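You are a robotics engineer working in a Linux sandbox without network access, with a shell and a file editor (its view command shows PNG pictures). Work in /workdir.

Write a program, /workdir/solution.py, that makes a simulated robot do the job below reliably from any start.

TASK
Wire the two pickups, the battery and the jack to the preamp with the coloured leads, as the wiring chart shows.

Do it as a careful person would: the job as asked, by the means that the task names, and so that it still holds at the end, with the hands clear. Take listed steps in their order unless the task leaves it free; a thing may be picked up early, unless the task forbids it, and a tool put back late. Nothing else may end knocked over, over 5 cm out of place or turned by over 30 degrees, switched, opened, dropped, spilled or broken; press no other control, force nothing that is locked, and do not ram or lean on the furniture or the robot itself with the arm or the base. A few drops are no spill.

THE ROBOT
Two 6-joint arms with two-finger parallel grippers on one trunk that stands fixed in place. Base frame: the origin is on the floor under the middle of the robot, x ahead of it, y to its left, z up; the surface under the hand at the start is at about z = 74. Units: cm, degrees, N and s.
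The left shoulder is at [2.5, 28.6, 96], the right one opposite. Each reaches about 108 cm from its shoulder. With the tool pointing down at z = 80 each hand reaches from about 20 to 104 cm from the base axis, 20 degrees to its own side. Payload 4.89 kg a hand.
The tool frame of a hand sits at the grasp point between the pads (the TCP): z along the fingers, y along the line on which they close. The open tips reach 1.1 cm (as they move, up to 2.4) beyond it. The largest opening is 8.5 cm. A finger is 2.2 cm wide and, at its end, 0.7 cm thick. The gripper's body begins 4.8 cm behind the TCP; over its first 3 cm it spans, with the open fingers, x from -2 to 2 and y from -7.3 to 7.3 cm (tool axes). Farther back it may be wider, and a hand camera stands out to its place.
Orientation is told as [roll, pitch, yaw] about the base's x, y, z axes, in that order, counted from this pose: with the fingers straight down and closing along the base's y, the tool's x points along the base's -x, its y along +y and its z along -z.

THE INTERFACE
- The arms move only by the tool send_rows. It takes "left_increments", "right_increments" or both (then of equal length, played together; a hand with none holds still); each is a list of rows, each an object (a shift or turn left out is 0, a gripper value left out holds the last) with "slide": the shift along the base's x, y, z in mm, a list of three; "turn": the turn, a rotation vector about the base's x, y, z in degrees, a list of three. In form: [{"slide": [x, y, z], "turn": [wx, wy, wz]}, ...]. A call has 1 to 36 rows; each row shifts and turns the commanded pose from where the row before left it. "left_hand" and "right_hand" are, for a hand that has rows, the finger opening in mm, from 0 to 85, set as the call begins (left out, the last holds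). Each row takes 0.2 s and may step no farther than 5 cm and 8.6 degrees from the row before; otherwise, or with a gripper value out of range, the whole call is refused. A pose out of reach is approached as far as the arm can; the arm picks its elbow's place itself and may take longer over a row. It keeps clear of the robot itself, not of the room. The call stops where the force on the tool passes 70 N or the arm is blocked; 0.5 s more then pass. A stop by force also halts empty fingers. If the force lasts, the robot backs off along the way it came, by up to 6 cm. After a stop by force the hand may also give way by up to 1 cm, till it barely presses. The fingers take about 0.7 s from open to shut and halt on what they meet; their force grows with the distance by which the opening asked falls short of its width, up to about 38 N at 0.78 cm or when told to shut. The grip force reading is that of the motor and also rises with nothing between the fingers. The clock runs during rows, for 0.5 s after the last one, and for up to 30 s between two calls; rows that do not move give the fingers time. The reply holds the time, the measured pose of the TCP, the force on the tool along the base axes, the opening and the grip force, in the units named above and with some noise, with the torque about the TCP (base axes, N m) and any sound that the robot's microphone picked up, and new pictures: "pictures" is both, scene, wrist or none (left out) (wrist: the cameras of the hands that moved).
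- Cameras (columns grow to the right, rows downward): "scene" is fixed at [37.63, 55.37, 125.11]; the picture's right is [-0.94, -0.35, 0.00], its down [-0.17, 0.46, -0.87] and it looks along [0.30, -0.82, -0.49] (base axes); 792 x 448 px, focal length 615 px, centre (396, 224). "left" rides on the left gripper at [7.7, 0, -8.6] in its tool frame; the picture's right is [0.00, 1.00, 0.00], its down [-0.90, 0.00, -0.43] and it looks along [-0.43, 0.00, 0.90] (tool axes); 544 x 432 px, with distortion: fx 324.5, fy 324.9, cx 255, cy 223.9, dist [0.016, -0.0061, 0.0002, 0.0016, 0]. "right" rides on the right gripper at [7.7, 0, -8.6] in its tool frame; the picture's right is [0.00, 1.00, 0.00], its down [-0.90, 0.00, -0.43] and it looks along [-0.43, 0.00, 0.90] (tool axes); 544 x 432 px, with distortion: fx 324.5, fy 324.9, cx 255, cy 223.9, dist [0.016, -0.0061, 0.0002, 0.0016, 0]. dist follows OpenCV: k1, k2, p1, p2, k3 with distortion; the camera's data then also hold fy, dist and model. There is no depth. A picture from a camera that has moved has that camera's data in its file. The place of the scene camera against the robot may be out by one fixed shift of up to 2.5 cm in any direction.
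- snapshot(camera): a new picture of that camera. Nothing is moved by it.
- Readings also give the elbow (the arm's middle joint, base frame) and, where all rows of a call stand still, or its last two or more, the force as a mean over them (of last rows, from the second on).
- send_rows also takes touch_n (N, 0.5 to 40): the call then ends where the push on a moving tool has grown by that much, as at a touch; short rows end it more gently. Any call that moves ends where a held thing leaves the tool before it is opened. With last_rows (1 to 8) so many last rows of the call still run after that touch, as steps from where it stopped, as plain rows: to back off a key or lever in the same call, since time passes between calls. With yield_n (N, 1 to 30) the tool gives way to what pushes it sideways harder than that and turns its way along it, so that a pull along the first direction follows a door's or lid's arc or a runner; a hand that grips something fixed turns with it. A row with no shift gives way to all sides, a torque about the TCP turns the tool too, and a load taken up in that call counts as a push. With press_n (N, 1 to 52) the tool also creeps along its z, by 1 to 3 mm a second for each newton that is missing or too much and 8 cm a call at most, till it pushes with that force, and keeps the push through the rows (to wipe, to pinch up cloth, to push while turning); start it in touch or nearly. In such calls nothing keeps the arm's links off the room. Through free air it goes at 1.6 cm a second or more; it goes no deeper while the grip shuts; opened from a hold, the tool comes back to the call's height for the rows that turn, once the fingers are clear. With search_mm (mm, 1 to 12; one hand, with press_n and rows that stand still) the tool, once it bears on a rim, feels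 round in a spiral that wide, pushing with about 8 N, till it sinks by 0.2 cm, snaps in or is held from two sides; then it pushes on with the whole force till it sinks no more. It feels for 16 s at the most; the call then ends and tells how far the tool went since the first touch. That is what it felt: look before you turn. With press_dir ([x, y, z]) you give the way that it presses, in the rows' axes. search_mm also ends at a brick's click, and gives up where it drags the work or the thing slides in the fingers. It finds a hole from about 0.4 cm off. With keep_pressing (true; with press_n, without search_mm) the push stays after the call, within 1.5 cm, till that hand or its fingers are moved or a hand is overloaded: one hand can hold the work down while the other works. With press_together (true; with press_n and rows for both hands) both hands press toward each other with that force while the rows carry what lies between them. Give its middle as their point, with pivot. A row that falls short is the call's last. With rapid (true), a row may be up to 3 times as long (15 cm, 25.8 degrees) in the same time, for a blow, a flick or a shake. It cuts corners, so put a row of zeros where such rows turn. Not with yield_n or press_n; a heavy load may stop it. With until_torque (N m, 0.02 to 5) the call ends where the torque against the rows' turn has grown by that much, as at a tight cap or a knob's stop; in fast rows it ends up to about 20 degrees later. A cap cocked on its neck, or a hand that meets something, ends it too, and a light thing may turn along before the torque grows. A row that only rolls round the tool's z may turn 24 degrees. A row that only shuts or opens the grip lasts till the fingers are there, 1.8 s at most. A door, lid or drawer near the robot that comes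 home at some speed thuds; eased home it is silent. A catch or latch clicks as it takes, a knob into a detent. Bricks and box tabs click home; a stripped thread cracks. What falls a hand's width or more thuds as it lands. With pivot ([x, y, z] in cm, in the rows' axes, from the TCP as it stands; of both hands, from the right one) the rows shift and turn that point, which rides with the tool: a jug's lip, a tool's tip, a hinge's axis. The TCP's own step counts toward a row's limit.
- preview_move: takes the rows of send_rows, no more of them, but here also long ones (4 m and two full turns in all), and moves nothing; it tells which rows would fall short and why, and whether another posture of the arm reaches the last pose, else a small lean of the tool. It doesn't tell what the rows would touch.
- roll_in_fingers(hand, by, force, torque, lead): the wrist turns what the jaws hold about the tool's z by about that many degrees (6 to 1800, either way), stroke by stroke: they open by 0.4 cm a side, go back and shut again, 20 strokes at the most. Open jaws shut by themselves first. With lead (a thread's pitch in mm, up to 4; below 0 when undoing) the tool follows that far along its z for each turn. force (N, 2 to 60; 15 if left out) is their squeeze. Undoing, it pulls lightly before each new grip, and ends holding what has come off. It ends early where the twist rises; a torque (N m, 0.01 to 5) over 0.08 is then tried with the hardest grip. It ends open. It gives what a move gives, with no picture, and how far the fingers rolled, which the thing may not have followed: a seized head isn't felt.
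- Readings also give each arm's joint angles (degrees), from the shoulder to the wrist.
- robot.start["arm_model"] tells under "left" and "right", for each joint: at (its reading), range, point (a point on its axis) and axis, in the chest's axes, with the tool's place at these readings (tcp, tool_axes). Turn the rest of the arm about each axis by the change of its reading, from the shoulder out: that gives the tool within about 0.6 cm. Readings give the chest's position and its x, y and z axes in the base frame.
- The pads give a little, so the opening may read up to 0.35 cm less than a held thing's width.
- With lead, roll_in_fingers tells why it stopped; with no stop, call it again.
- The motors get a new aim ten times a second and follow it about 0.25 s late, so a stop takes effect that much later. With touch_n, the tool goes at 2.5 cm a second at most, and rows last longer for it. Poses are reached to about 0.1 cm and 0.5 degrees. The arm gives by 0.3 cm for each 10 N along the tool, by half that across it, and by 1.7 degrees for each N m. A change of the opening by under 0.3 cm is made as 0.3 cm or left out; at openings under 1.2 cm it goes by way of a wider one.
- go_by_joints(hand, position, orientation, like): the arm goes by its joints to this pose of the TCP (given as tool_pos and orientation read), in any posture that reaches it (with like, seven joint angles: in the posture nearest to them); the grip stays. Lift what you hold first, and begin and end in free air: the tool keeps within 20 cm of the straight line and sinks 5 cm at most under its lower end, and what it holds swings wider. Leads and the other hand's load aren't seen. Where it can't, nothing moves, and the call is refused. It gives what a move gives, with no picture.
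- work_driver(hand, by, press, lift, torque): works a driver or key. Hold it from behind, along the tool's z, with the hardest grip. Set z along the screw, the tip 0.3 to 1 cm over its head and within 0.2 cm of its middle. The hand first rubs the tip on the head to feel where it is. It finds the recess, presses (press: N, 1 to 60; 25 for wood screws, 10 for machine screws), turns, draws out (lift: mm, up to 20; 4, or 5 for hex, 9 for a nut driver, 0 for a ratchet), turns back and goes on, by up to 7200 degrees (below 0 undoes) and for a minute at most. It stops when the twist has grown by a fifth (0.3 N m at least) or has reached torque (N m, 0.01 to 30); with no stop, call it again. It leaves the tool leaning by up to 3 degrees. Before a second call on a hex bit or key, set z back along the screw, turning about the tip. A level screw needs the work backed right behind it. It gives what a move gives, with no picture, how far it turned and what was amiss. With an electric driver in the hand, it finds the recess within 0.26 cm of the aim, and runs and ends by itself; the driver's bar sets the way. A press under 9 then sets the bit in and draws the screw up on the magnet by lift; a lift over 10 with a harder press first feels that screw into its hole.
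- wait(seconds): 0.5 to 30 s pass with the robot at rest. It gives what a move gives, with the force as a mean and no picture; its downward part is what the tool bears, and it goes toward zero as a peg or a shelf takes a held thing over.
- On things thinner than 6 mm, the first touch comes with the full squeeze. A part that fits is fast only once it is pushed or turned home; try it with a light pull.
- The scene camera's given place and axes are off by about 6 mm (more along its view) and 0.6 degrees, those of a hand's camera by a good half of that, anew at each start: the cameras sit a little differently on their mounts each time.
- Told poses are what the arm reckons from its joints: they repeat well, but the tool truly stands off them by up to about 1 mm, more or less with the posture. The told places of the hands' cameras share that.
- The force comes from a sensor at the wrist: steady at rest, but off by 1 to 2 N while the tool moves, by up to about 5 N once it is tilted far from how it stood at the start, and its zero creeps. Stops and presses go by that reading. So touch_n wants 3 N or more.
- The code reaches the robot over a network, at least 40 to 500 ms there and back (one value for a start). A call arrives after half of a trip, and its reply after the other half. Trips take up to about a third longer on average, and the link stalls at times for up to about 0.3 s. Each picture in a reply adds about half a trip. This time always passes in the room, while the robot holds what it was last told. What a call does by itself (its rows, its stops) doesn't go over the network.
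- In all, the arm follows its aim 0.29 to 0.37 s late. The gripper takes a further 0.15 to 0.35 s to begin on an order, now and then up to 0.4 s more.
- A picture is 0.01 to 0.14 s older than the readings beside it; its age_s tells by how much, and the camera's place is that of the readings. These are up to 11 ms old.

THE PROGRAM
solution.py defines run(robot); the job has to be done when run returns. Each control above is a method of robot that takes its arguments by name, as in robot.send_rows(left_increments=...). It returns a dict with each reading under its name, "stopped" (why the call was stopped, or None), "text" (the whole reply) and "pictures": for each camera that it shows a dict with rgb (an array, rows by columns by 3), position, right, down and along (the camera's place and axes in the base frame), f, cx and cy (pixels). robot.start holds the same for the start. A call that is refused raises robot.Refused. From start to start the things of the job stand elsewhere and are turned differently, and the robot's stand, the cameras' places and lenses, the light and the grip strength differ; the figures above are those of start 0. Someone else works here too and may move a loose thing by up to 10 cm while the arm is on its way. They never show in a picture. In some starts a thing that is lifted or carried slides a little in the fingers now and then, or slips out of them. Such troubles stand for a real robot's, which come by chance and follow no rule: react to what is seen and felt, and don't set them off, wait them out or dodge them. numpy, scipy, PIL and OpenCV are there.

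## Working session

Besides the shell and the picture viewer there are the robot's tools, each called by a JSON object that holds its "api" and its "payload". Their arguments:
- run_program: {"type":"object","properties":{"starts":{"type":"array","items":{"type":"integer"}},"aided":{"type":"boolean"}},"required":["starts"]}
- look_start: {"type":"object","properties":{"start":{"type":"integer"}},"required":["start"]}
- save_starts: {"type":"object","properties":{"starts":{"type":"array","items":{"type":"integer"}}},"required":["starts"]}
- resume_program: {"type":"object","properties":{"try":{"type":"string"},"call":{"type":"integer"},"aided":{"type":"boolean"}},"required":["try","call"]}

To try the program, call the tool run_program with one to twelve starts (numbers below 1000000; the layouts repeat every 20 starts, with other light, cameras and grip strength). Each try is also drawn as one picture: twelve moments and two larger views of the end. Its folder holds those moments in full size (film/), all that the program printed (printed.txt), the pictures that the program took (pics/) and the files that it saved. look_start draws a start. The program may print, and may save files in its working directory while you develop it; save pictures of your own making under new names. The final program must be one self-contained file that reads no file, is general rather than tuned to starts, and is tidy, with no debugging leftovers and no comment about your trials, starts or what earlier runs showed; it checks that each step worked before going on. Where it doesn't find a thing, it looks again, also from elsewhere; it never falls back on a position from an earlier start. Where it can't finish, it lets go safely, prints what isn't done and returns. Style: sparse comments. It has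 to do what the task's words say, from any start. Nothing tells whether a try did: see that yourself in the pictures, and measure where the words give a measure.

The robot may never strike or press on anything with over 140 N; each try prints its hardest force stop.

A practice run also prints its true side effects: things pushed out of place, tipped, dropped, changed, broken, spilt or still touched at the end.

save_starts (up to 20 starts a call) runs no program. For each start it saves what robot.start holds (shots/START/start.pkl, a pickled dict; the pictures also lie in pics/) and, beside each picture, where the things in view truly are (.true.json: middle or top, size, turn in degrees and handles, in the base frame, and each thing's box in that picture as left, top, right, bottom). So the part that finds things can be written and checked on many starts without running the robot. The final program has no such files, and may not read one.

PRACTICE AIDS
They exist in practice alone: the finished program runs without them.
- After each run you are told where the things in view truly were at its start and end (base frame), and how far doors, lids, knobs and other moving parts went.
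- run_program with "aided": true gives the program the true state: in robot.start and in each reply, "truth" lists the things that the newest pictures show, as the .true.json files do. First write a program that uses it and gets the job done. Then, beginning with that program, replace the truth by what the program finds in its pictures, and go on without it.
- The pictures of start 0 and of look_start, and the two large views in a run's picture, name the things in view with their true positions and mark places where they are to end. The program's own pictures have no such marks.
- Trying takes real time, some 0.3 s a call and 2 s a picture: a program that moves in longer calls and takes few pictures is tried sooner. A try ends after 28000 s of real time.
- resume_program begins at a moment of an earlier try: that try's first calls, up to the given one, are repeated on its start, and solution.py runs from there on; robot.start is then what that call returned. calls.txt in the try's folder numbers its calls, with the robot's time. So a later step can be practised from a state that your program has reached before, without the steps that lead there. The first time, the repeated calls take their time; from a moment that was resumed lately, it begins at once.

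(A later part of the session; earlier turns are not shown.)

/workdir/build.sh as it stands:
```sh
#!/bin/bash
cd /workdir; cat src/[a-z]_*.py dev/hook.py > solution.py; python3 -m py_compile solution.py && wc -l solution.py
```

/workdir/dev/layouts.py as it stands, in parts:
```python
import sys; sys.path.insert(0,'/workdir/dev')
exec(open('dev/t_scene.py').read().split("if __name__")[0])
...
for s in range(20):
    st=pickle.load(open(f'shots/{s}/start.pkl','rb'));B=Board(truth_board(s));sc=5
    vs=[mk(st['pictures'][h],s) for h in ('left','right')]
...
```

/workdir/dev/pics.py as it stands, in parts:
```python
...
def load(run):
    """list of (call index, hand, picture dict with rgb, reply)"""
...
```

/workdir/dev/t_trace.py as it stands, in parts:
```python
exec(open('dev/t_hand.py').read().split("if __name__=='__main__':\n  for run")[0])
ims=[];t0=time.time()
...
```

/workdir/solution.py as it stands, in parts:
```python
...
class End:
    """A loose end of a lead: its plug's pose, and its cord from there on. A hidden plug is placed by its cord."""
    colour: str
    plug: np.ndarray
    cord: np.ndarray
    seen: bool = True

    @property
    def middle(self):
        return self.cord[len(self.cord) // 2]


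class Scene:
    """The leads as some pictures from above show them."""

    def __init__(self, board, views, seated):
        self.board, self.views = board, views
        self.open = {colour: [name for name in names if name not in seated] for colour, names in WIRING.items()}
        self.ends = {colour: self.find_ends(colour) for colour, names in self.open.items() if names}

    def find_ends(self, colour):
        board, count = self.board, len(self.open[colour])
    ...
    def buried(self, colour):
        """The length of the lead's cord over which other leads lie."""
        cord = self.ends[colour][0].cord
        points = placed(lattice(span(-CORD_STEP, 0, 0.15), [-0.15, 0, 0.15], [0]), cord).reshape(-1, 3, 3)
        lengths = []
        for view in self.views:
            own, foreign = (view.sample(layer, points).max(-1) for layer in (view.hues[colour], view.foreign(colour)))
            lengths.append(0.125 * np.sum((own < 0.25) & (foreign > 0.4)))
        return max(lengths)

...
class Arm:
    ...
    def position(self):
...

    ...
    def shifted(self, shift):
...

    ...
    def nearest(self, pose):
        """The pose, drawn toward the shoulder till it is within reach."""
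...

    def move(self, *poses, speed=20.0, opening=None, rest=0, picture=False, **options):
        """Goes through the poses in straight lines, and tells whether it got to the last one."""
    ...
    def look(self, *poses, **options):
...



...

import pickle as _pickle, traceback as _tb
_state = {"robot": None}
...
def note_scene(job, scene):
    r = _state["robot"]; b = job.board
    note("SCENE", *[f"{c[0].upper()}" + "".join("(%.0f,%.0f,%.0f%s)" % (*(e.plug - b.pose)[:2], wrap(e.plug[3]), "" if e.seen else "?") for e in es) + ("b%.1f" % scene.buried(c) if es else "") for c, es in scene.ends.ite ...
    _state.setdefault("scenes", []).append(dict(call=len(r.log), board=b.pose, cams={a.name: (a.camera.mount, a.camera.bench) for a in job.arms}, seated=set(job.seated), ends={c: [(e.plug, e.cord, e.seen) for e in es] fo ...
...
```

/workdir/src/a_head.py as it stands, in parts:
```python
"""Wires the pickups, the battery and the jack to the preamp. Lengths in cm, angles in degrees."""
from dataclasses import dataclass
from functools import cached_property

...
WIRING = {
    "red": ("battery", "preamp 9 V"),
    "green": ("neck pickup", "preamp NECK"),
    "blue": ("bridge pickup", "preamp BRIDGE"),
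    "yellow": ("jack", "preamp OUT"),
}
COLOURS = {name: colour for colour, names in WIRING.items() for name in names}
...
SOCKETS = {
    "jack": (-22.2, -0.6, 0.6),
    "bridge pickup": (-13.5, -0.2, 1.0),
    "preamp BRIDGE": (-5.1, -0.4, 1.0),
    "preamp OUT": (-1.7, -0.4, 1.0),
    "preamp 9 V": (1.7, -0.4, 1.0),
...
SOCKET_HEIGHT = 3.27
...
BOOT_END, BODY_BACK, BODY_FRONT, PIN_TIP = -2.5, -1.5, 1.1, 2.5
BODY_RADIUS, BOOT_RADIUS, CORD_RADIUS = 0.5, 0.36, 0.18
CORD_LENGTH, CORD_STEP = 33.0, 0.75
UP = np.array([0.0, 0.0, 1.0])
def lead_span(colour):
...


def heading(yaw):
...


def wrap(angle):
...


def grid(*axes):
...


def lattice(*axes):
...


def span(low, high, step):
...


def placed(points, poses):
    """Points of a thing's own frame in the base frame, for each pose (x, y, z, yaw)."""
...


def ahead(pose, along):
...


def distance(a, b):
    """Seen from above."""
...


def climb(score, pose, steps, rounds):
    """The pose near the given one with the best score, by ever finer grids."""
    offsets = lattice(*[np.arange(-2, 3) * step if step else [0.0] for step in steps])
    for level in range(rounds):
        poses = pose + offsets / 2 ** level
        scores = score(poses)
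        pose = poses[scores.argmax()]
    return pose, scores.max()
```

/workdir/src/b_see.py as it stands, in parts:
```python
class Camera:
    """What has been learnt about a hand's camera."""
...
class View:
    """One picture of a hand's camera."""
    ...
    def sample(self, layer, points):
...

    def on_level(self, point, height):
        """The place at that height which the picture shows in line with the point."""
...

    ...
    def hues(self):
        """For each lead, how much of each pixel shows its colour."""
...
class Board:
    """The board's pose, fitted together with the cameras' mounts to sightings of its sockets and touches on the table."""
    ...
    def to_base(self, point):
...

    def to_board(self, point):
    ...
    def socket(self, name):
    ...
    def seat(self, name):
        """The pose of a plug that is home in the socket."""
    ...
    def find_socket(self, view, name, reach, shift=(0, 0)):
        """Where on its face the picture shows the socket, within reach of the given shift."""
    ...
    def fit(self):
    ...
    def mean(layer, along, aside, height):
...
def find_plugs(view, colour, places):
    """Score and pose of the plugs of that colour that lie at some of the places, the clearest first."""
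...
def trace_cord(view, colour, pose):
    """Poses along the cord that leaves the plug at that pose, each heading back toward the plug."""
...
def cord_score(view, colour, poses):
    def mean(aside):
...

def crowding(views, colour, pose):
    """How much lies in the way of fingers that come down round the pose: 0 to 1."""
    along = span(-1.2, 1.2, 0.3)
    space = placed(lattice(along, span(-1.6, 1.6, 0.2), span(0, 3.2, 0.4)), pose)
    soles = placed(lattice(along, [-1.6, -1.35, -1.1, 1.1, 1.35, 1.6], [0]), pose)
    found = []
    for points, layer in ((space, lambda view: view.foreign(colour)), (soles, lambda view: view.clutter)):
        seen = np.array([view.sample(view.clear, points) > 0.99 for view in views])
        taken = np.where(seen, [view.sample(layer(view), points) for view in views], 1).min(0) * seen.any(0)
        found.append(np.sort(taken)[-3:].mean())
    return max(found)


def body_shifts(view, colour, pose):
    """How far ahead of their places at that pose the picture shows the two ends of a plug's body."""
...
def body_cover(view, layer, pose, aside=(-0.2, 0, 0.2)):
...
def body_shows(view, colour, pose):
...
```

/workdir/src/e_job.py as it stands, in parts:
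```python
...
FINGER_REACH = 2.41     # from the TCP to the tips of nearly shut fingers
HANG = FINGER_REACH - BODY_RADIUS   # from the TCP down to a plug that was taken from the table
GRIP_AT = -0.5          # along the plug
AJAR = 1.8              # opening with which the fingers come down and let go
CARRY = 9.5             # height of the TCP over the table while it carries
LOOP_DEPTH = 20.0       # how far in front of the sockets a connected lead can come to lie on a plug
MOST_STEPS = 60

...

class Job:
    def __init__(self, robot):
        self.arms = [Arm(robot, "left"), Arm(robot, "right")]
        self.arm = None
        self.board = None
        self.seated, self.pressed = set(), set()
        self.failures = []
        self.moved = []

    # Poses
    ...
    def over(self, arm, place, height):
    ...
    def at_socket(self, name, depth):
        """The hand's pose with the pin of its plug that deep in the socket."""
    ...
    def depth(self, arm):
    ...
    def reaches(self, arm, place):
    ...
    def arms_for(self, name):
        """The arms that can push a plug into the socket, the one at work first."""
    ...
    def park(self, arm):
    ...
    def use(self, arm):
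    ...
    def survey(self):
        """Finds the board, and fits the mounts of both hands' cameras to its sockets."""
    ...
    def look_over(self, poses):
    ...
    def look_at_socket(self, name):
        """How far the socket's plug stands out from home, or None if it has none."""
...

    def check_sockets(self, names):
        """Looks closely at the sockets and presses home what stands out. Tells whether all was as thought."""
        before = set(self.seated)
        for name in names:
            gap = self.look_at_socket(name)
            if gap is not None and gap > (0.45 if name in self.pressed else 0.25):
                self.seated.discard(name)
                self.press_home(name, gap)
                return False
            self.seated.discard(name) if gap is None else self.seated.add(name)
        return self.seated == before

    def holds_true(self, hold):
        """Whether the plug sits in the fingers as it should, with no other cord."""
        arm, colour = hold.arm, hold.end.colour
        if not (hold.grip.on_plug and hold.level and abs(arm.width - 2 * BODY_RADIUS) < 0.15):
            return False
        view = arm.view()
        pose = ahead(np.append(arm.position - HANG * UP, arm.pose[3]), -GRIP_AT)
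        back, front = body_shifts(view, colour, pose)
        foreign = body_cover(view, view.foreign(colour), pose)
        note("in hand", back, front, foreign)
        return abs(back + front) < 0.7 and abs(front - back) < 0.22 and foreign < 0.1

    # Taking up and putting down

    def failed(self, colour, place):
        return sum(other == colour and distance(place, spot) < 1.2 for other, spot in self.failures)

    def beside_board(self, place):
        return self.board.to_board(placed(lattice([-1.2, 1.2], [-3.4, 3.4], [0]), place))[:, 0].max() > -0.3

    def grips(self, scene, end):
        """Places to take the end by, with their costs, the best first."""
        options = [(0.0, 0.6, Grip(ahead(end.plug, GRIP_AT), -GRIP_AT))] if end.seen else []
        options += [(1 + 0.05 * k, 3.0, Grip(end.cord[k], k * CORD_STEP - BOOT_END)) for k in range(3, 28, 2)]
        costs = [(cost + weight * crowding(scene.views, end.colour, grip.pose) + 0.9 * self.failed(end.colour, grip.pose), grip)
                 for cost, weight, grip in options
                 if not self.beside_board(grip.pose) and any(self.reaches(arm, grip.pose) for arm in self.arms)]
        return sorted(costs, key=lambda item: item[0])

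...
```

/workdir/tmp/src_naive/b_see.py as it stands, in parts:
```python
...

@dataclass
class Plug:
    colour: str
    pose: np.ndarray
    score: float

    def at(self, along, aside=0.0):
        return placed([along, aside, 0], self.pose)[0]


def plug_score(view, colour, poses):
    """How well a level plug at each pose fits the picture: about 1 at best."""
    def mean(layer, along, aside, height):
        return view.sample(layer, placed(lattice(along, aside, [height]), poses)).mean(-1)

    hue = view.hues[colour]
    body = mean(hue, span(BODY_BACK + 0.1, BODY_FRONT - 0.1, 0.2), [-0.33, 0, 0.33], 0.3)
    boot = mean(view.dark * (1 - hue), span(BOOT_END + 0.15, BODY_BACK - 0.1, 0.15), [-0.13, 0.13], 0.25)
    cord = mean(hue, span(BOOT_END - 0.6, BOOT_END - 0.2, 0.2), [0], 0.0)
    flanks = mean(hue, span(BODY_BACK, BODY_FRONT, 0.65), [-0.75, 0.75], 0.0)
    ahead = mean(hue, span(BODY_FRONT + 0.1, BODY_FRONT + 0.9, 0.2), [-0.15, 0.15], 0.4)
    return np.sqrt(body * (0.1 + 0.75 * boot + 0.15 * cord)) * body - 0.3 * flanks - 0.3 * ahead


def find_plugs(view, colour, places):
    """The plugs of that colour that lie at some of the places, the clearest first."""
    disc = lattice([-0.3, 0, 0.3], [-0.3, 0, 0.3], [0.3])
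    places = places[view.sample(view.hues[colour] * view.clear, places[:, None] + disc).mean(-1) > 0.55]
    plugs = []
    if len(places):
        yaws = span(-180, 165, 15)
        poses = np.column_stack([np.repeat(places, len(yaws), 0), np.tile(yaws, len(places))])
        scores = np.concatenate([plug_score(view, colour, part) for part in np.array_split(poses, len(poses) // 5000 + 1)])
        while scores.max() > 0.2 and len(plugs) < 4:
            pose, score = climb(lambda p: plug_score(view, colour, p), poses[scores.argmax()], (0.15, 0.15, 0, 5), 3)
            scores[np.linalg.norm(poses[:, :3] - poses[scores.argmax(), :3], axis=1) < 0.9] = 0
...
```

View /workdir/tmp/m.png

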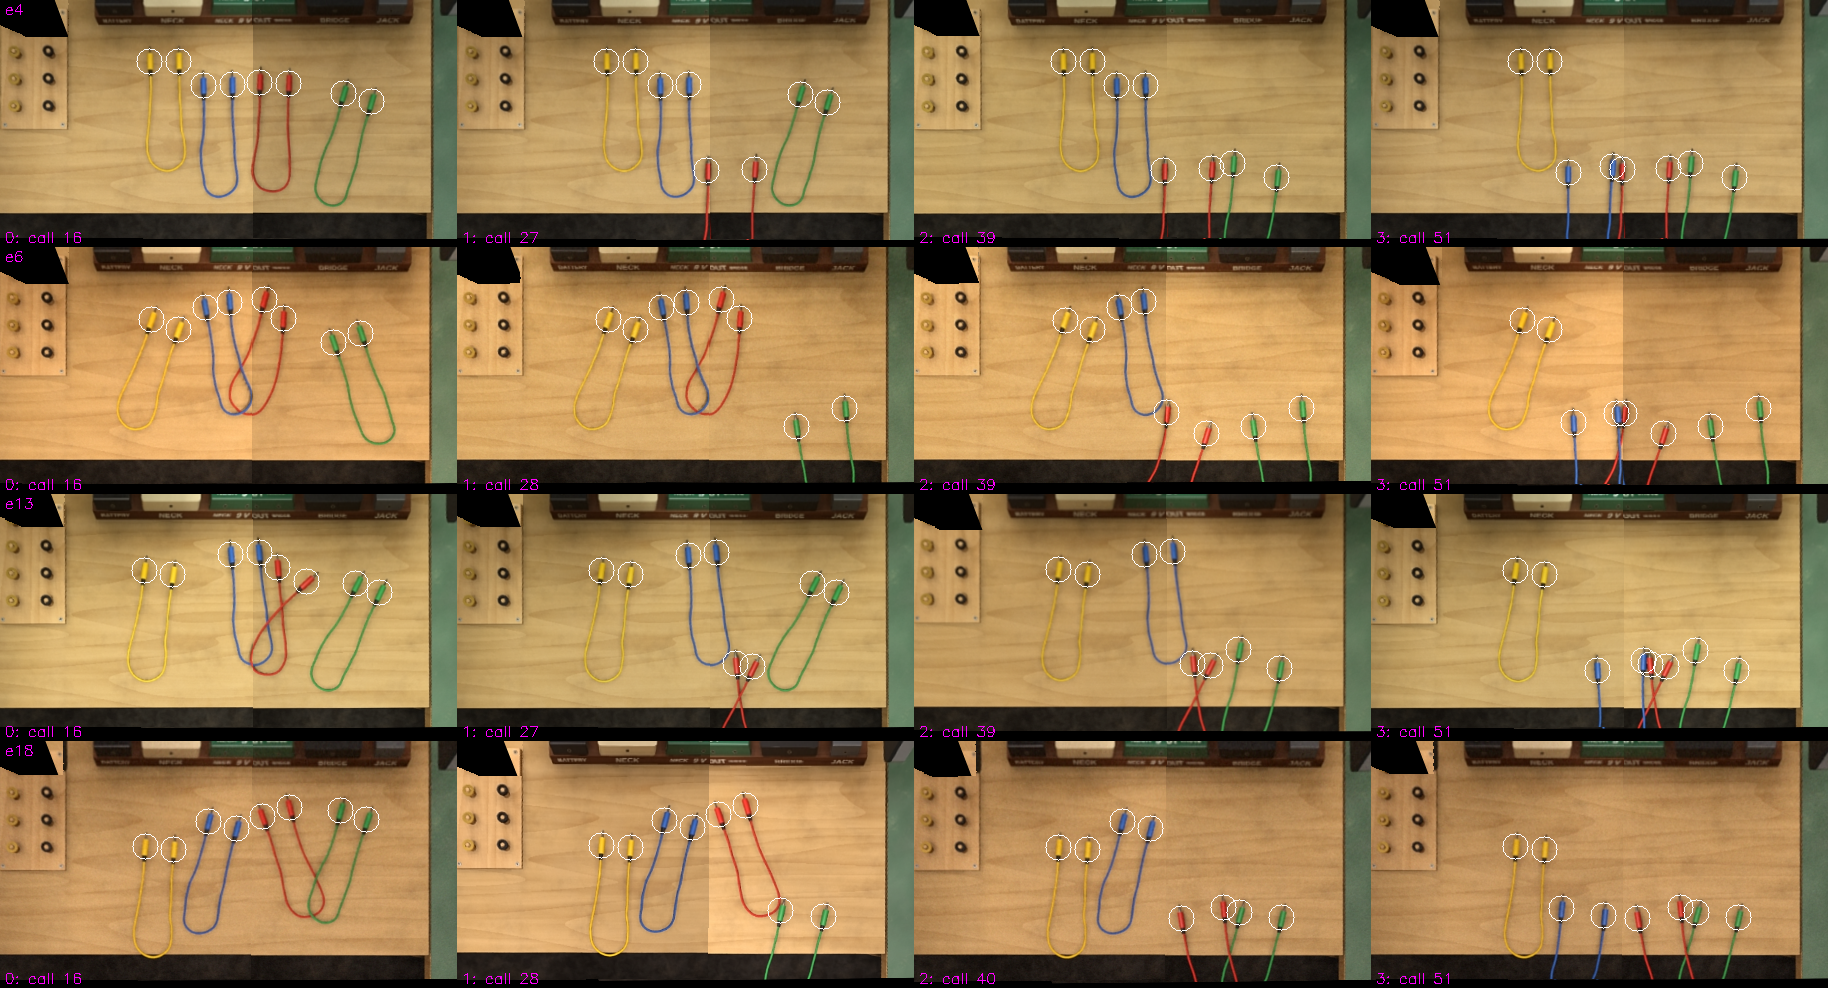

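```bash
cd /workdir
cp -r src tmp/src_011
cat > src/c_scene.py <<'EOF'


@dataclass(eq=False)
class End:
    """A loose end of a lead: its plug's pose, and its cord from there on. A hidden plug is placed by its cord."""
    colour: str
    plug: np.ndarray
    cord: np.ndarray
    seen: bool = True

    @property
    def middle(self):
        return self.cord[len(self.cord) // 2]

    def doubled(self, index):
        """How close another part of the cord comes to that one: 0 to 1."""
        others = np.abs(np.arange(len(self.cord)) - index) > 5
        return np.clip(2 - distance(self.cord[others], self.cord[index]).min(), 0, 1)


class Scene:
    """The leads as some pictures from above show them."""

    def __init__(self, board, views, seated):
        self.board, self.views = board, views
        self.open = {colour: [name for name in names if name not in seated] for colour, names in WIRING.items()}
        self.ends = {colour: self.find_ends(colour) for colour, names in self.open.items() if names}

    def seats(self, colour):
        return [self.board.seat(name) for name in WIRING[colour] if name not in self.open[colour]]

    def find_ends(self, colour):
        board, seats = self.board, self.seats(colour)
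        places = board.to_base(lattice(span(-33, -0.7, 0.3), span(-36, 45, 0.3), [BODY_RADIUS]))
        found = []
        for view in self.views:
            for score, plug in find_plugs(view, colour, places):
                on_board = board.to_board(ahead(plug, BOOT_END)[:3])[0] > -0.3
                if not on_board and all(distance(view.on_level(seat[:3], plug[2]), plug) > 2 for seat in seats):
                    shown, cord = self.follow(view, colour, plug)
                    if shown > 0.2:
                        found.append((score + shown, view, End(colour, plug, cord)))
        kept = []
        for _, view, end in sorted(found, key=lambda item: -item[0]):
            if not any(self.same(end, other, view is other_view) for other_view, other in kept):
                kept.append((view, end))
        ends = [end for _, end in kept[:2 - len(seats)]]
        known = seats + [end.plug for end in ends]
        if len(known) == 1:
            _, cord = max((self.follow(view, colour, known[0]) for view in self.views), key=lambda item: item[0])
            cord = cord[::-1] + [0, 0, 0, 180]
            ends.append(End(colour, ahead(cord[0], -BOOT_END), cord, seen=False))
        return ends

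    @staticmethod
    def same(end, other, one_view):
        gap, turn = distance(end.plug, other.plug), abs(wrap(end.plug[3] - other.plug[3]))
        return gap < 0.9 or gap < 1.6 and turn > 150 or not one_view and gap < 3 and turn < 20

    def follow(self, view, colour, plug):
        cord = trace_cord(view, colour, np.append(view.on_level(plug[:3], self.board.table + 0.25), plug[3]))
        on_bench = self.board.to_board(cord[:, :3])[:, 0] < 0
        return np.mean(view.sample(view.hues[colour], cord[:, :3]) * on_bench), cord

    def other_plug(self, end):
        return (self.seats(end.colour) + [other.plug for other in self.ends[end.colour] if other is not end])[0]

    def side(self, end):
        """1 for the left leg of a loose lead's U, -1 for the right one."""
        other = next(other for other in self.ends[end.colour] if other is not end)
        legs = np.array([end.cord[14], other.cord[14]])
        return 1 if leftward(end.plug + other.plug - legs.sum(0), legs[0] - legs[1]) > 0 else -1

    def buried(self, colour):
        """The length of the lead's cord over which other leads lie."""
        cord = self.ends[colour][0].cord
        points = placed(lattice(span(-CORD_STEP, 0, 0.15), [-0.15, 0, 0.15], [0]), cord).reshape(-1, 3, 3)
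        lengths = []
        for view in self.views:
            own, foreign = (view.sample(layer, points).max(-1) for layer in (view.hues[colour], view.foreign(colour)))
            lengths.append(0.125 * np.sum((own < 0.25) & (foreign > 0.4)))
        return max(lengths)

    def room(self, colour, points, staying=()):
        """For each point: how far it is from other things and the lead's parts that stay, and from the bench's edge."""
        step, corner = 0.25, np.array([-40.0, -40.0])
        cells = self.board.to_base(grid(span(-40, 0, step), span(-40, 50, step), [0.25])[:, :, 0])

        def cell(places):
            index = np.round((self.board.to_board(places[..., :3])[..., :2] - corner) / step)
            return np.clip(index, 0, np.array(cells.shape[:2]) - 1).astype(np.int32)

        bare, taken = np.zeros((2, *cells.shape[:2]), np.uint8)
        for view in self.views:
            own = cv2.dilate(view.hues[colour], np.ones((5, 5))) > 0.2
            clear = view.sample(view.clear, cells) > 0.99
            bare |= clear & (view.sample(view.clutter, cells) < 0.4)
            taken |= clear & (view.sample(view.clutter * ~own, cells) > 0.4)
        off_bench = cv2.morphologyEx(1 - bare, cv2.MORPH_OPEN, np.ones((11, 11)))
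        taken |= off_bench
        for line in staying:
            cv2.polylines(taken, [cell(line)[:, ::-1].copy()], False, 1, 3)
        rows, columns = np.moveaxis(cell(points), -1, 0)
        return [step * cv2.distanceTransform(1 - mask, cv2.DIST_L2, 5)[rows, columns] for mask in (taken, off_bench)]

EOF
python3 - <<'EOF'
p='/workdir/src/a_head.py';s=open(p).read()
s=s.replace('''def climb(''','''def leftward(direction, offset):
    """Above 0 where the offset leads to the left of the direction."""
    return direction[0] * offset[1] - direction[1] * offset[0]


def climb(''')
s=s.replace("from dataclasses import dataclass\n","from dataclasses import dataclass, field, replace\n")
open(p,'w').write(s)
p='/workdir/src/b_see.py';s=open(p).read()
s=s.replace('''def crowding(views, colour, pose):
    """How much lies in the way of fingers that come down round the pose: 0 to 1."""''','''def crowding(views, colour, pose, inner=1.1):
    """How much lies in the way of fingers that come down round the pose: 0 to 1."""''')
s=s.replace("lattice(along, [-1.6, -1.35, -1.1, 1.1, 1.35, 1.6], [0])","lattice(along, np.outer([-1, 1], span(inner, 1.6, 0.25)).ravel(), [0])")
open(p,'w').write(s)

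p='/workdir/src/e_job.py';s=open(p).read()
head,rest=s.split("@dataclass\nclass Grip:")
_,rest=rest.split("class Job:")
job_a,rest=rest.split("    def check_sockets(")
head=head.replace("MOST_STEPS = 60","""PARKED = 24.0           # and how far in front of them plugs wait
PARKED_SPREAD = 7.5     # between the plugs of a lead that was drawn back by its bend
MOST_STEPS = 30""")
job_a=job_a.replace('''        self.seated, self.pressed = set(), set()
        self.failures = []
        self.moved = []
''','''        self.seated, self.firm = set(), set()
        self.failures = []
        self.set_down = dict.fromkeys(WIRING, 0)
''')
new=head+'''@dataclass
class Grip:
    """A place to take hold of a loose end: its pose on the table, and how far it is behind the plug's middle."""
    end: End
    pose: np.ndarray
    back: float
    cost: float = 0.0

    @property
    def colour(self):
        return self.end.colour

    @property
    def on_plug(self):
        return self.back < -BODY_BACK

    @property
    def widths(self):
        return (0.8, 1.15) if self.on_plug else (0.08, 0.5)


def cord_grip(end, index, cost):
    return Grip(end, end.cord[index], index * CORD_STEP - BOOT_END, cost + 3 * end.doubled(index))


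@dataclass
class Hold:
    """A grip in a hand, whether it was taken flat on the table, and the way that it has come."""
    arm: Arm
    grip: Grip
    level: bool
    trail: list = field(default_factory=list)


class Job:'''+job_a+'''    def check_sockets(self, names):
        """Looks closely at the sockets and presses home what isn't. Tells whether all was as thought."""
        before = set(self.seated)
        for name in names:
            gap = self.look_at_socket(name)
            self.seated.discard(name)
            if gap is None:
                self.firm.discard(name)
            elif gap < 0.35 and name in self.firm:
                self.seated.add(name)
            else:
                self.press_home(name, gap)
                return False
        return self.seated == before

    def holds_true(self, hold):
        """Whether the plug sits in the fingers as it should, with no other cord."""
        arm, colour = hold.arm, hold.grip.colour
        if not (hold.grip.on_plug and hold.level):
            return False
        view = arm.view()
        pose = ahead(np.append(arm.position - HANG * UP, arm.pose[3]), -GRIP_AT)
        back, front = body_shifts(view, colour, pose)
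        foreign = body_cover(view, view.foreign(colour), pose)
        note("in hand", back, front, foreign)
        leeway = 1 + 0.25 * self.set_down[colour]
        return abs(back + front) < 0.7 * leeway and abs(front - back) < 0.22 * leeway and foreign < 0.1 * leeway

    # Taking up and putting down

    def failed(self, grip):
        return sum(other.colour == grip.colour and distance(other.pose, grip.pose) < 1.2 for other in self.failures)

    def beside_board(self, place):
        return self.board.to_board(placed(lattice([-1.2, 1.2], [-3.4, 3.4], [0]), place))[:, 0].max() > -0.3

    def rank(self, scene, grips):
        """The grips that can be made, the best first."""
        grips = [replace(grip, cost=grip.cost + 0.9 * self.failed(grip) +
                         (0.6 if grip.on_plug else 3) * crowding(scene.views, grip.colour, grip.pose))
                 for grip in grips
                 if not self.beside_board(grip.pose) and any(self.reaches(arm, grip.pose) for arm in self.arms)]
        return sorted(grips, key=lambda grip: grip.cost)

    def end_grips(self, scene, end):
        """By its plug or, where that is hemmed in, by its cord."""
        plug = [Grip(end, ahead(end.plug, GRIP_AT), -GRIP_AT)] if end.seen else []
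        return self.rank(scene, plug + [cord_grip(end, index, 1 + 0.05 * index) for index in range(3, 28, 2)])

    def bend_grips(self, scene, colour):
        """For a whole loose lead that lies in a U."""
        ends = [end for end in scene.ends[colour] if end.seen]
        if len(ends) < 2 or distance(ends[0].plug, ends[1].plug) > 10:
            return []
        grips = self.rank(scene, [cord_grip(end, index, 0.08 * (22 - index)) for end in ends for index in range(13, 23)])
        return [grip for grip in grips if grip.cost < 1.5]

    def refind(self, view, grip, reach):
        colour = grip.colour
        if grip.on_plug:
            plug = ahead(grip.pose, grip.back)
            plugs = find_plugs(view, colour, plug[:3] + lattice(span(-reach, reach, 0.3), span(-reach, reach, 0.3), [0]))
            if not plugs:
                return None
            _, plug = max(plugs, key=lambda item: item[0] - 0.15 * distance(item[1], plug) - abs(wrap(item[1][3] - plug[3])) / 500)
            return replace(grip, pose=ahead(plug, GRIP_AT))
        poses = np.array([[*point, grip.pose[3] + turn] for turn in span(-30, 30, 10)
                          for point in placed(lattice([0], span(-reach, reach, 0.1), [0]), grip.pose)])
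        start = poses[(cord_score(view, colour, poses) - 0.1 * distance(poses, grip.pose)).argmax()]
        pose, score = climb(lambda p: cord_score(view, colour, p), start, (0.04, 0.04, 0, 2.5), 2)
        return replace(grip, pose=pose) if score > 0.45 else None

    def look_closer(self, arm, grip):
        """The grip as seen from straight above and from the hand's place over it, and how crowded it is."""
        top = arm.look(arm.nearest(self.over(arm, ahead(grip.pose, 5.5), 11)), opening=8.5)
        first = self.refind(top, grip, 2.1)
        if first is None or not self.reaches(arm, first.pose):
            note("not refound", grip.colour, grip.back, grip.pose - self.board.pose)
            return None, 1.0
        near = arm.look(self.over(arm, first.pose, 8), opening=5)
        second = self.refind(near, first, 1.5)
        if second is None:
            note("not refound twice", grip.colour, grip.back, grip.pose - self.board.pose)
            return None, 1.0
        # What is raised off the table shows too far ahead in the slanting view.
        grip = second if distance(first.pose, second.pose) < 0.3 else first
        crowded = max(crowding([top, near], grip.colour, grip.pose, 0.85), self.beside_board(grip.pose))
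        note("closer", grip.colour, grip.back, grip.pose - self.board.pose, distance(first.pose, second.pose), crowded)
        return grip, crowded

    def take(self, grips, arms):
        """Makes the first of the grips that a closer look shows to be free."""
        for rough in grips[:3]:
            arm = self.use(next(arm for arm in arms + self.arms if self.reaches(arm, rough.pose)))
            grip, crowded = self.look_closer(arm, rough)
            if grip is None:
                self.failures.append(rough)
                break
            if crowded < 0.4 + 0.35 * self.failed(rough) * (not grip.on_plug):
                return self.grasp(arm, grip)
            self.failures += [rough] * (1 + grip.on_plug)
        return None

    def lower(self, arm, place):
        """Down till the fingers touch; tells how high over the table that is."""
        if arm.move(self.over(arm, place, FINGER_REACH + 0.7), touch_n=4):
            arm.move(self.over(arm, place, FINGER_REACH - 0.6), speed=0.8, touch_n=4)
        return arm.position[2] - FINGER_REACH - self.board.table

    def grasp(self, arm, grip):
        arm.move(self.over(arm, grip.pose, 7.5), opening=AJAR if grip.on_plug else 1.4, rest=3)
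        height = self.lower(arm, grip.pose)
        note("lowered", height)
        if height < 0.7:
            self.board.touches.append(self.board.table + height)
            self.board.fit()
            arm.grip(0)
            note("gripped", arm.width)
            if grip.widths[0] < arm.width < grip.widths[1]:
                return Hold(arm, grip, height < 0.25, [self.over(arm, grip.pose, FINGER_REACH + 1.5)])
        self.failures.append(grip)
        self.let_go(arm)
        return None

    def let_go(self, arm):
        arm.grip(AJAR)
        top = arm.shifted([0, 0, max(self.board.table + CARRY + 1 - arm.pose[2], 0)])
        if not arm.move(top, touch_n=6):
            arm.grip(4)
            arm.move(top, touch_n=12)

    def carry(self, hold, pose, picture=False):
        """Tells whether the grip got there. If the lead snags, it is brought back and let go."""
        arm = hold.arm
        arrived = arm.move(pose, touch_n=7, picture=picture)
        held = arm.width > 0.6 * hold.grip.widths[0]
        if arrived and held:
            hold.trail.append(pose)
            return True
        note("carry ended", held, arm.width, arm.force)
        if held:
            self.failures.append(hold.grip)
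            arm.move(*hold.trail[::-1], touch_n=10)
            self.lower(arm, arm.pose)
        self.let_go(arm)
        return False

    def lift(self, hold):
        return self.carry(hold, self.over(hold.arm, hold.grip.pose, CARRY), picture=hold.grip.on_plug)

    def set_aside(self, scene, hold, wish, nearest, takers):
        """Lays the held end on bare bench near the wished place, no nearer to the sockets than told."""
        arm, grip, end = hold.arm, hold.grip, hold.grip.end
        turns = lattice(span(-27, -nearest, 0.75), span(-27, 27, 0.75), [0], span(-60, 60, 30))
        poses = np.column_stack([self.board.to_base(turns[:, :3]), turns[:, 3] + self.board.yaw])
        other = scene.other_plug(end)
        staying = [end.cord[len(end.cord) // 2:], placed(lattice([BOOT_END, PIN_TIP], [0], [0]), other)]
        along = np.r_[span(BOOT_END - 1, PIN_TIP - 0.5, 0.5), -min(grip.back, 6)]
        free, inside = scene.room(grip.colour, placed(lattice(along, [0], [0]), poses), staying)
        tried = [failure.pose for failure in self.failures if failure.colour == grip.colour]
        costs = (-np.minimum(free.min(-1), 3.5) + 1.5 * np.maximum(2.5 - inside.min(-1), 0)
                 + 0.06 * distance(poses, wish) + 0.006 * np.abs(turns[:, 3])
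                 + 0.5 * np.maximum(distance(poses, other) - 29, 0) + 0.4 * np.maximum(6 - distance(poses, other), 0)
                 + sum(0.5 * np.maximum(3 - distance(poses, pose), 0) for pose in tried))
        places = (ahead(pose, -grip.back) for pose in poses[np.argsort(costs)]
                  if any(self.reaches(taker, ahead(pose, 3)) for taker in takers))
        place = next((place for place in places if self.reaches(arm, place)), grip.pose)
        note("aside", grip.colour, ahead(place, grip.back) - self.board.pose)
        if self.carry(hold, self.over(arm, place, CARRY)):
            self.lower(arm, place)
            self.let_go(arm)

    def draw_back(self, scene, hold):
        """Draws a lead by its bend into a free lane at the front of the bench."""
        arm, grip, board = hold.arm, hold.grip, self.board
        centre = np.mean([end.plug[:3] for end in scene.ends[grip.colour]], 0)
        x, y, _ = board.to_board(centre) - board.to_board(np.mean([end.middle[:3] for end in scene.ends[grip.colour]], 0))
        turn = -np.degrees(np.arctan2(y, x))
        lanes = board.to_base(lattice([-PARKED], span(-24, 24, 0.5), [0]))
        plugs = lattice(span(BOOT_END - 2, PIN_TIP, 0.5), [-PARKED_SPREAD / 2, PARKED_SPREAD / 2], [0]) @ heading(board.yaw).T
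        free, _ = scene.room(grip.colour, lanes[:, None] + plugs)
        sockets = np.mean([board.socket(name) for name in WIRING[grip.colour]], 0)
        aside = np.abs((lanes - centre) @ heading(board.yaw)[:, 1])
        costs = -np.minimum(free.min(-1), 3.5) + 0.03 * distance(lanes, sockets) + 0.01 * aside ** 2
        places = [np.append(lane + heading(turn) @ (grip.pose[:3] - centre), grip.pose[3] + turn) for lane in lanes[np.argsort(costs)]]
        place = next((place for place in places if self.reaches(arm, place)), grip.pose)
        note("draw", grip.colour, lanes[costs.argmin()] - board.pose[:3], turn, free.min(-1)[costs.argmin()])
        self.failures.append(replace(grip, pose=place))
        if self.carry(hold, hold.trail[0]) and self.carry(hold, self.over(arm, place, FINGER_REACH + 1.5)):
            self.let_go(arm)

    # Plugging in

    def push(self, arm, force):
        arm.move(arm.shifted(heading(self.board.yaw) @ [2.5, 0, 0]), speed=0.8, touch_n=force)
        note("pushed", force, self.depth(arm))
        return arm.clicked

    def push_home(self, arm, forces):
        """Pushes ever harder till the plug snaps in, then takes the load off."""
        clicked = arm.clicked or any(self.push(arm, force) for force in forces)
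        arm.move(np.r_[arm.position, arm.pose[3:]], rest=2)
        return clicked or arm.clicked

    def insert(self, hold, name):
        """Tells whether the hand is rid of the plug; if not, it is back at carrying height."""
        arm = hold.arm
        before = self.at_socket(name, -1.2)
        above = self.over(arm, before, CARRY)
        if not (self.carry(hold, above) and self.carry(hold, before, picture=True)):
            return True
        if self.holds_true(hold):
            found = self.board.find_socket(arm.view(), name, 0.4)
            shift = np.zeros(5) if found is None else np.r_[0.7 * (found - self.board.socket(name)), 0, 0]
            arm.move(self.at_socket(name, -0.5) + shift, speed=3, rest=1)
            arm.move(self.at_socket(name, 0.8) + shift, speed=1, touch_n=6)
            note("entered", name, shift[:3], self.depth(arm))
            if self.depth(arm) < 0.55:
                arm.move(rest=10, press_n=24, search_mm=4, press_dir=heading(self.board.yaw)[:, 0].tolist())
                note("searched", self.depth(arm))
            if arm.clicked or self.depth(arm) > 0.55:
                if self.push_home(arm, (22, 32)):
                    self.firm.add(name)
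                    self.seated.add(name)
                self.let_go(arm)
                return True
            if not arm.move(before, touch_n=8):
                self.let_go(arm)
                return True
        return not self.carry(hold, above)

    def press_home(self, name, gap):
        """Pushes a plug that stands out of its socket on its shoulder, so that it can't slide in the fingers."""
        arm = self.arm
        pose = self.pose(BODY_BACK - BODY_FRONT - gap - 1.3, SOCKETS[name][0], SOCKET_HEIGHT + HANG)
        arm.move(self.over(arm, pose, CARRY), opening=AJAR, rest=3)
        if arm.move(pose, touch_n=4):
            arm.grip(0)
            note("regripped", arm.width)
            if arm.width > 0.4:
                self.push_home(arm, (22, 40))
                self.firm.add(name)
        self.let_go(arm)

    # Choosing what to do

    def in_the_way(self, scene, colour):
        """The other leads' loose ends on the half of the bench where this lead comes to lie."""
        side = np.sign(sum(SOCKETS[name][0] for name in WIRING[colour]))
        ends = [end for other, ends in scene.ends.items() if other != colour for end in ends if end.seen]
        places = [self.board.to_board(end.plug[:3]) for end in ends]
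        return [end for end, (x, y, _) in zip(ends, places) if x > -LOOP_DEPTH and -2 < side * y < 28 and self.end_grips(scene, end)]

    def clear_away(self, scene, ends):
        def cost(end):
            grips = self.bend_grips(scene, end.colour) or self.end_grips(scene, end)
            return grips[0].cost + 2 * min(scene.buried(end.colour), 0.5) - 0.005 * lead_span(end.colour)

        end = min(ends, key=cost)
        bends = self.bend_grips(scene, end.colour)
        hold = self.take(bends or self.end_grips(scene, end), [self.arm])
        if hold is None:
            return
        if bends:
            self.draw_back(scene, hold)
        elif self.lift(hold):
            wish = self.pose(-PARKED, self.board.to_board(end.plug[:3])[1], 0)
            self.set_aside(scene, hold, wish, LOOP_DEPTH + 3, self.arms)

    def socket_for(self, scene, end):
        """The socket that leaves the lead untwisted."""
        names = scene.open[end.colour]
        return names[0] if len(names) == 1 else max(names, key=lambda name: scene.side(end) * SOCKETS[name][0])

    def connect(self, scene, colour):
        def cost(end):
            name, other, grips = self.socket_for(scene, end), scene.other_plug(end), self.end_grips(scene, end)
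            crosses = len(scene.open[colour]) == 2 and \\
                scene.side(end) * leftward(other - end.middle, self.board.seat(name) - other) < 0
            out_of_reach = not any(self.reaches(arm, end.plug) for arm in self.arms_for(name))
            return (2 * grips[0].cost if grips else 99) + 0.7 * crosses + 1.2 * out_of_reach

        end = min(scene.ends[colour], key=cost)
        name = self.socket_for(scene, end)
        arms = self.arms_for(name)
        note("connect", colour, name)
        hold = self.take(self.end_grips(scene, end), arms)
        if hold is None or not self.lift(hold):
            return
        if not (hold.arm in arms and self.holds_true(hold) and self.insert(hold, name)):
            self.set_aside(scene, hold, self.pose(-12, SOCKETS[name][0], 0), 9, arms)
            self.set_down[colour] += hold.grip.on_plug

    def urgency(self, scene, colour):
        """Least first: a lead that is begun, has a clear place, lies on top, is an inner one and lies near its sockets."""
        way = min(distance(end.plug, self.board.socket(name)) for end in scene.ends[colour] for name in scene.open[colour])
        return (10 * len(scene.open[colour]) + len({end.colour for end in self.in_the_way(scene, colour)}) +
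                min(scene.buried(colour), 0.5) + 0.01 * lead_span(colour) + 0.01 * way)

    def step(self):
        """Does the next thing, and tells whether the job is done."""
        views = self.look_over([(-21, 14, 34), (-21, -13, 34)])
        filled = {name for name, colour in COLOURS.items() if any(body_shows(view, colour, self.board.seat(name)) for view in views)}
        if not self.check_sockets(sorted(filled ^ self.seated)):
            return False
        if len(self.seated) == len(SOCKETS):
            return self.check_sockets(sorted(SOCKETS, key=lambda name: -self.arm.side * SOCKETS[name][0]))
        scene = Scene(self.board, views, self.seated)
        if any(sum(end.seen for end in scene.ends[colour]) < len(scene.open[colour]) for colour in scene.ends):
            scene = Scene(self.board, views + self.look_over([(-24, 0, 24), (-9, 12, 22), (-9, -12, 22)]), self.seated)
        note_scene(self, scene)
        colours = [colour for colour, ends in scene.ends.items() if ends]
        if colours:
            colour = min(colours, key=lambda colour: self.urgency(scene, colour))
            ends = self.in_the_way(scene, colour)
            if ends:
                self.clear_away(scene, ends)
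            else:
                self.connect(scene, colour)
        return False

    def run(self):
        done = self.survey() and any(self.step() for _ in range(MOST_STEPS))
        self.park(self.arm)
        if done:
            print("All four leads are connected.")
        else:
            print("Not done: no plug is home in", ", ".join(name for name in SOCKETS if name not in self.seated))


def run(robot):
    Job(robot).run()
'''
open(p,'w').write(new)
EOF
./build.sh
cat > dev/t_scene.py <<'EOF'
import sys; sys.path.insert(0,'/workdir/dev')
import pickle, time, json
src=open('solution.py').read().split('import pickle as _pickle')[0]
exec(src)
def note(*a): print('   ',*[np.round(x,1) if isinstance(x,(np.ndarray,float)) else x for x in a])
BX={0:(62.4,-10),1:(57.4,0),2:(62.4,10),3:(67.4,5),4:(67.4,5),5:(67.4,-5),6:(62.4,0),7:(62.4,10),8:(67.4,0),9:(57.4,5),10:(72.4,0),11:(62.4,-5),12:(67.4,-10),13:(67.4,5),14:(67.4,-5),15:(62.4,-5),16:(57.4,5),17:(62.4,-5),18:(62.4,10),19:(62.4,0)}
def truth_board(s): return np.array([BX[s%20][0]+14.12,BX[s%20][1],74,0])
def mk(p,s):
    c=Camera();v=View(p,c);b=Board(truth_board(s))
    W=b.to_base(lattice(span(-25,-2,1),span(-25,25,1),[0]));m=v.sample(v.clear,W)>.99
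    c.bench=np.median(v.sample(v.rgb,W[m]),0);return v
if __name__=='__main__':
  for s in map(int,sys.argv[1:]):
    st=pickle.load(open(f'shots/{s}/start.pkl','rb'))
    class Rb: start=st
    J=Job(Rb);J.board=Board(truth_board(s));J.arm=J.arms[0];t0=time.time()
    sc=Scene(J.board,[mk(st['pictures'][h],s) for h in ('left','right')],set());b=J.board
    print(s,*[f"{c[0].upper()}" + "".join("(%.0f,%.0f,%.0f%s,%d)" % (*(e.plug - b.pose)[:2], wrap(e.plug[3]), "" if e.seen else "?",sc.side(e)) for e in es) + ("b%.1f u%.2f" % (sc.buried(c),J.urgency(sc,c)) if es else "") for c, es in sc.ends.items()], '%.1fs'%(time.time()-t0))
    J.carry=lambda *a,**k:False
    for c in ('red','green'):
        g=J.bend_grips(sc,c)
        print('    ',c,[(round(float(x.cost),1),x.back) for x in g[:2]],end='')
        if g: J.draw_back(sc,Hold(J.arms[1],g[0],True,[0]))
        else: print()
EOF
python3 dev/t_scene.py $(seq 0 19)
```

```text
1146 solution.py
0 R(-11,-4,-2,1)(-11,-9,-2,-1)b0.0 u21.33 G(-10,-16,29,1)(-8,-20,28,-1)b0.0 u21.32 B(-5,12,-2,-1)(-4,17,-2,1)b0.4 u22.64 Y 1.6s
     red [(0.0, 19.0), (0.1, 18.25)]    draw red [-24. -10.   0.] 1.8 1.25
     green [(0.0, 19.0), (0.1, 18.25)]    draw green [-24. -17.   0.] -28.4 1.25
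1 R(-10,-3,19,1)(-9,-7,18,-1)b0.5 u22.82 G(-16,-11,-20,1)(-52,2,160?,-1)b0.5 u22.82 B(-10,8,6,1)(-10,3,6,-1)b0.0 u22.21 Y(-8,21,-28,1)(-10,17,-29,-1)b0.0 u22.42 2.3s
     red [(0.6, 13.75), (0.6, 13.0)]    draw red [-24.  -4.   0.] -18.8 0.0
     green []
2 R(-7,-1,4,1)(-6,-5,5,-1)b0.0 u22.28 G(-9,-17,-9,1)(-9,-22,-9,-1)b0.0 u23.32 B(-6,11,-1,1)(-6,6,-1,-1)b0.4 u22.59 Y(-15,15,-5,1)(-16,10,-2,-1)b0.0 u22.40 2.4s
     red [(0.0, 19.0), (0.1, 18.25)]    draw red [-24.  -2.   0.] -4.8 4.0
     green [(0.0, 19.0), (0.0, 19.0)]    draw green [-24. -18.   0.] 8.4 4.25
3 R(-7,-4,-22,1)(-9,-8,-21,-1)b0.0 u22.30 G(-12,-15,4,1)(-11,-20,5,-1)b0.0 u22.32 B(-13,2,-14,-1)(-13,6,-9,1)b0.1 u22.36 Y(-13,16,-11,1)(-14,11,-12,-1)b0.0 u23.40 2.4s
     red [(0.0, 19.0), (0.1, 18.25)]    draw red [-24.   -5.5   0. ] 22.7 3.6476746
     green [(0.1, 19.0), (0.1, 19.0)]    draw green [-24.  -16.5   0. ] -5.1 3.5984497
4 R(-10,-1,-1,1)(-10,-6,-1,-1)b0.0 u22.31 G(-12,-15,-16,1)(-13,-20,-16,-1)b0.0 u23.32 B(-10,3,1,-1)(-10,8,1,1)b0.0 u22.22 Y(-6,17,-1,1)(-6,12,-1,-1)b0.0 u22.36 2.4s
     red [(0.0, 19.0), (0.0, 19.0)]    draw red [-24.  -4.   0.] 1.8 2.25
     green [(0.0, 19.0), (0.1, 18.25)]    draw green [-24.  -16.5   0. ] 15.6 3.25
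5 R(-11,-7,14,1)(-10,-12,12,-1)b0.0 u22.35 G(-11,-20,26,1)(-9,-24,26,-1)b0.0 u22.36 B(-10,2,-32,-1)(-7,7,-32,1)b0.0 u22.21 Y(-12,14,-15,-1)(-11,19,-14,1)b0.0 u22.41 2.3s
     red [(0.0, 19.0), (0.0, 19.0)]    draw red [-24.   -1.5   0. ] -13.1 3.4999995
     green [(0.1, 18.25), (0.2, 16.75)]    draw green [-24.  -22.5   0. ] -26.9 2.5
6 R G(-12,-14,19,1)(-11,-19,20,-1)b0.0 u22.31 B(-6,7,9,1)(-7,3,11?,-1)b0.0 u21.20 Y(-8,17,-20,1)(-10,12,-21,-1)b0.0 u21.37 1.6s
     red []
     green [(0.0, 19.0), (0.0, 19.0)]    draw green [-24. -15.   0.] -19.0 3.75
7 R(-11,-7,-35,-1)(-8,-3,-30,1)b0.0 u22.30 G(-8,-24,-29,-1)(-6,-20,-29,1)b0.0 u22.34 B(-6,6,4,-1)(-7,11,10,1)b3.8 u22.71 Y(-17,15,1,1)(-17,11,4,-1)b0.0 u22.42 2.1s
     red [(0.2, 17.5), (0.2, 16.75)]    draw red [-24.   -4.5   0. ] 34.7 1.25
     green [(0.0, 19.0), (0.0, 19.0)]    draw green [-24. -21.   0.] 27.9 1.25
8 R(-11,-5,-19,-1)(-10,-2,-19,1)b0.4 u22.69 G(-10,-13,-14,1)(-11,-17,-14,-1)b0.0 u22.29 B(-7,3,-2,-1)(-7,8,2,1)b1.0 u22.69 Y(-13,12,-30,-1)(-10,16,-30,1)b0.0 u22.39 2.1s
     red [(0.0, 19.0), (0.1, 18.25)]    draw red [-24.   -3.5   0. ] 25.3 1.0
     green [(0.0, 19.0), (0.0, 19.0)]    draw green [-24. -14.   0.] 13.5 2.0
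9 R(-8,-3,28,1)(-6,-8,28,-1)b0.0 u22.30 G(-6,-26,11,-1)(-7,-21,12,1)b0.0 u22.36 B(-7,9,-5,1)(-7,5,-5,-1)b0.0 u22.20 Y(-13,22,16,1)(-11,17,15,-1)b0.0 u22.43 2.0s
     red [(0.0, 19.0), (0.0, 19.0)]    draw red [-24.   -4.5   0. ] -27.4 0.0
     green [(0.0, 19.0), (0.1, 18.25)]    draw green [-24.  -22.5   0. ] -11.8 0.0
10 R(-11,-5,24,1)(-9,-9,24,-1)b0.0 u22.34 G(-8,-17,6,1)(-8,-21,6,-1)b0.0 u22.32 B(-6,9,15,1)(-5,5,14,-1)b0.0 u22.19 Y(-6,20,5,-1)(-6,24,6,1)b0.0 u22.43 2.3s
     red [(0.0, 19.0), (0.0, 19.0)]    draw red [-24.  -8.   0.] -22.8 3.5
     green [(0.0, 19.0), (0.0, 19.0)]    draw green [-24. -23.   0.] -6.2 3.25
11 R(-13,-5,-22,-1)(-13,0,-12,1)b0.0 u22.34 G(-10,-19,-18,-1)(-9,-14,-18,1)b0.0 u23.30 B(-10,8,6,-1)(-10,12,9,1)b0.1 u22.37 Y(-9,22,-20,1)(-10,18,-21,-1)b0.0 u22.42 1.9s
     red [(0.0, 19.0), (0.0, 19.0)]    draw red [-24.   -1.5   0. ] 13.7 0.0
     green [(0.0, 19.0), (0.0, 19.0)]    draw green [-24.  -15.5   0. ] 16.4 1.25
12 R(-5,-7,-6,-1)(-5,-2,-6,1)b0.1 u22.39 G(-9,-16,22,1)(-8,-21,21,-1)b0.0 u23.32 B(-13,-1,4,1)(-13,-5,6,-1)b1.8 u22.71 Y(-13,14,-30,-1)(-11,18,-29,1)b0.0 u23.41 2.1s
     red [(0.1, 18.25), (0.3, 16.0)]    draw red [-24.    6.5   0. ] 7.6 3.4469
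     green [(0.0, 19.0), (0.1, 18.25)]    draw green [-24.  -17.5   0. ] -22.0 4.0
13 R(-8,-4,5,-1)(-10,-9,-48,1)b0.4 u22.68 G(-11,-17,-26,1)(-12,-21,-25,-1)b0.0 u22.33 B(-6,4,6,1)(-5,-1,5,-1)b1.2 u22.65 Y(-9,17,-9,1)(-10,13,-10,-1)b0.0 u23.38 2.1s
     red [(0.6, 13.75), (0.6, 13.0)]    draw red [-24.   -8.5   0. ] 17.0 0.25
     green [(0.0, 19.0), (0.0, 19.0)]    draw green [-24. -18.   0.] 25.5 1.0
14 R(-10,-5,20,1)(-8,-9,20,-1)b0.0 u22.33 G(-7,-15,28,1)(-5,-19,28,-1)b0.0 u22.30 B(-11,5,-25,1)(-13,0,-24,-1)b0.0 u22.22 Y(-10,16,-15,-1)(-8,20,-15,1)b0.0 u23.40 2.3s
     red [(0.0, 19.0), (0.0, 19.0)]    draw red [-24.  -6.   0.] -19.3 3.0
     green [(0.0, 19.0), (0.0, 19.0)]    draw green [-24. -22.   0.] -28.0 3.0
15 R(-13,-1,20,1)(-12,-6,16,-1)b0.0 u22.34 G(-12,-12,-6,1)(-12,-17,-8,-1)b1.9 u23.79 B(-6,7,-2,-1)(-5,11,2,1)b0.0 u22.21 Y(-10,18,-6,1)(-11,23,29,-1)b0.0 u22.42 2.4s
     red [(0.2, 19.0), (0.2, 17.5)]    draw red [-24.   -2.5   0. ] -16.1 3.25
     green [(0.3, 16.75), (0.3, 16.0)]    draw green [-24. -18.   0.] 6.0 3.25
16 R(-10,-6,11,1)(-9,-11,10,-1)b0.0 u22.33 G(-7,-16,-5,1)(-8,-21,-5,-1)b0.0 u22.31 B(-4,3,12,-1)(-6,7,14,1)b0.0 u22.17 Y(-15,11,10,1)(-14,6,14,-1)b0.6 u22.86 1.9s
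     red [(0.0, 19.0), (0.0, 19.0)]    draw red [-24.   -7.5   0. ] -10.9 2.9961247
     green [(0.0, 19.0), (0.1, 18.25)]    draw green [-24.  -21.5   0. ] 4.8 3.25
17 R(-9,-10,-24,-1)(-8,-6,-22,1)b0.0 u22.31 G(-10,-15,0,1)(-10,-20,0,-1)b0.0 u22.30 B(-11,3,2,-1)(-11,8,1,1)b0.0 u22.22 Y(-9,19,0,-1)(-10,23,1,1)b0.0 u22.43 2.2s
     red [(0.0, 19.0), (0.1, 18.25)]    draw red [-24.   -3.5   0. ] 23.7 1.09845
     green [(0.0, 19.0), (0.0, 19.0)]    draw green [-24. -16.   0.] 0.0 0.0
18 R(-8,-2,19,1)(-7,-7,15,-1)b1.1 u22.80 G(-8,-15,-15,1)(-9,-19,-19,-1)b0.0 u22.30 B(-11,3,-15,-1)(-10,7,-15,1)b0.0 u22.22 Y(-14,18,-5,1)(-14,13,-6,-1)b0.0 u22.41 2.0s
     red [(0.2, 16.75), (0.3, 16.0)]    draw red [-24.   -3.5   0. ] -18.4 0.25
     green [(0.3, 17.5), (0.3, 16.0)]    draw green [-24.  -16.5   0. ] 18.7 0.5
19 R(-8,-10,36,-1)(-11,-6,35,1)b0.0 u22.34 G B(-7,10,-2,1)(-10,5,-4,-1)b2.2 u21.73 Y(-15,7,-2,-1)(-14,13,-1,1)b1.8 u21.87 1.7s
     red [(0.0, 19.0), (0.0, 19.0)]    draw red [-24.   -7.5   0. ] -3.6 0.0
     green []
```

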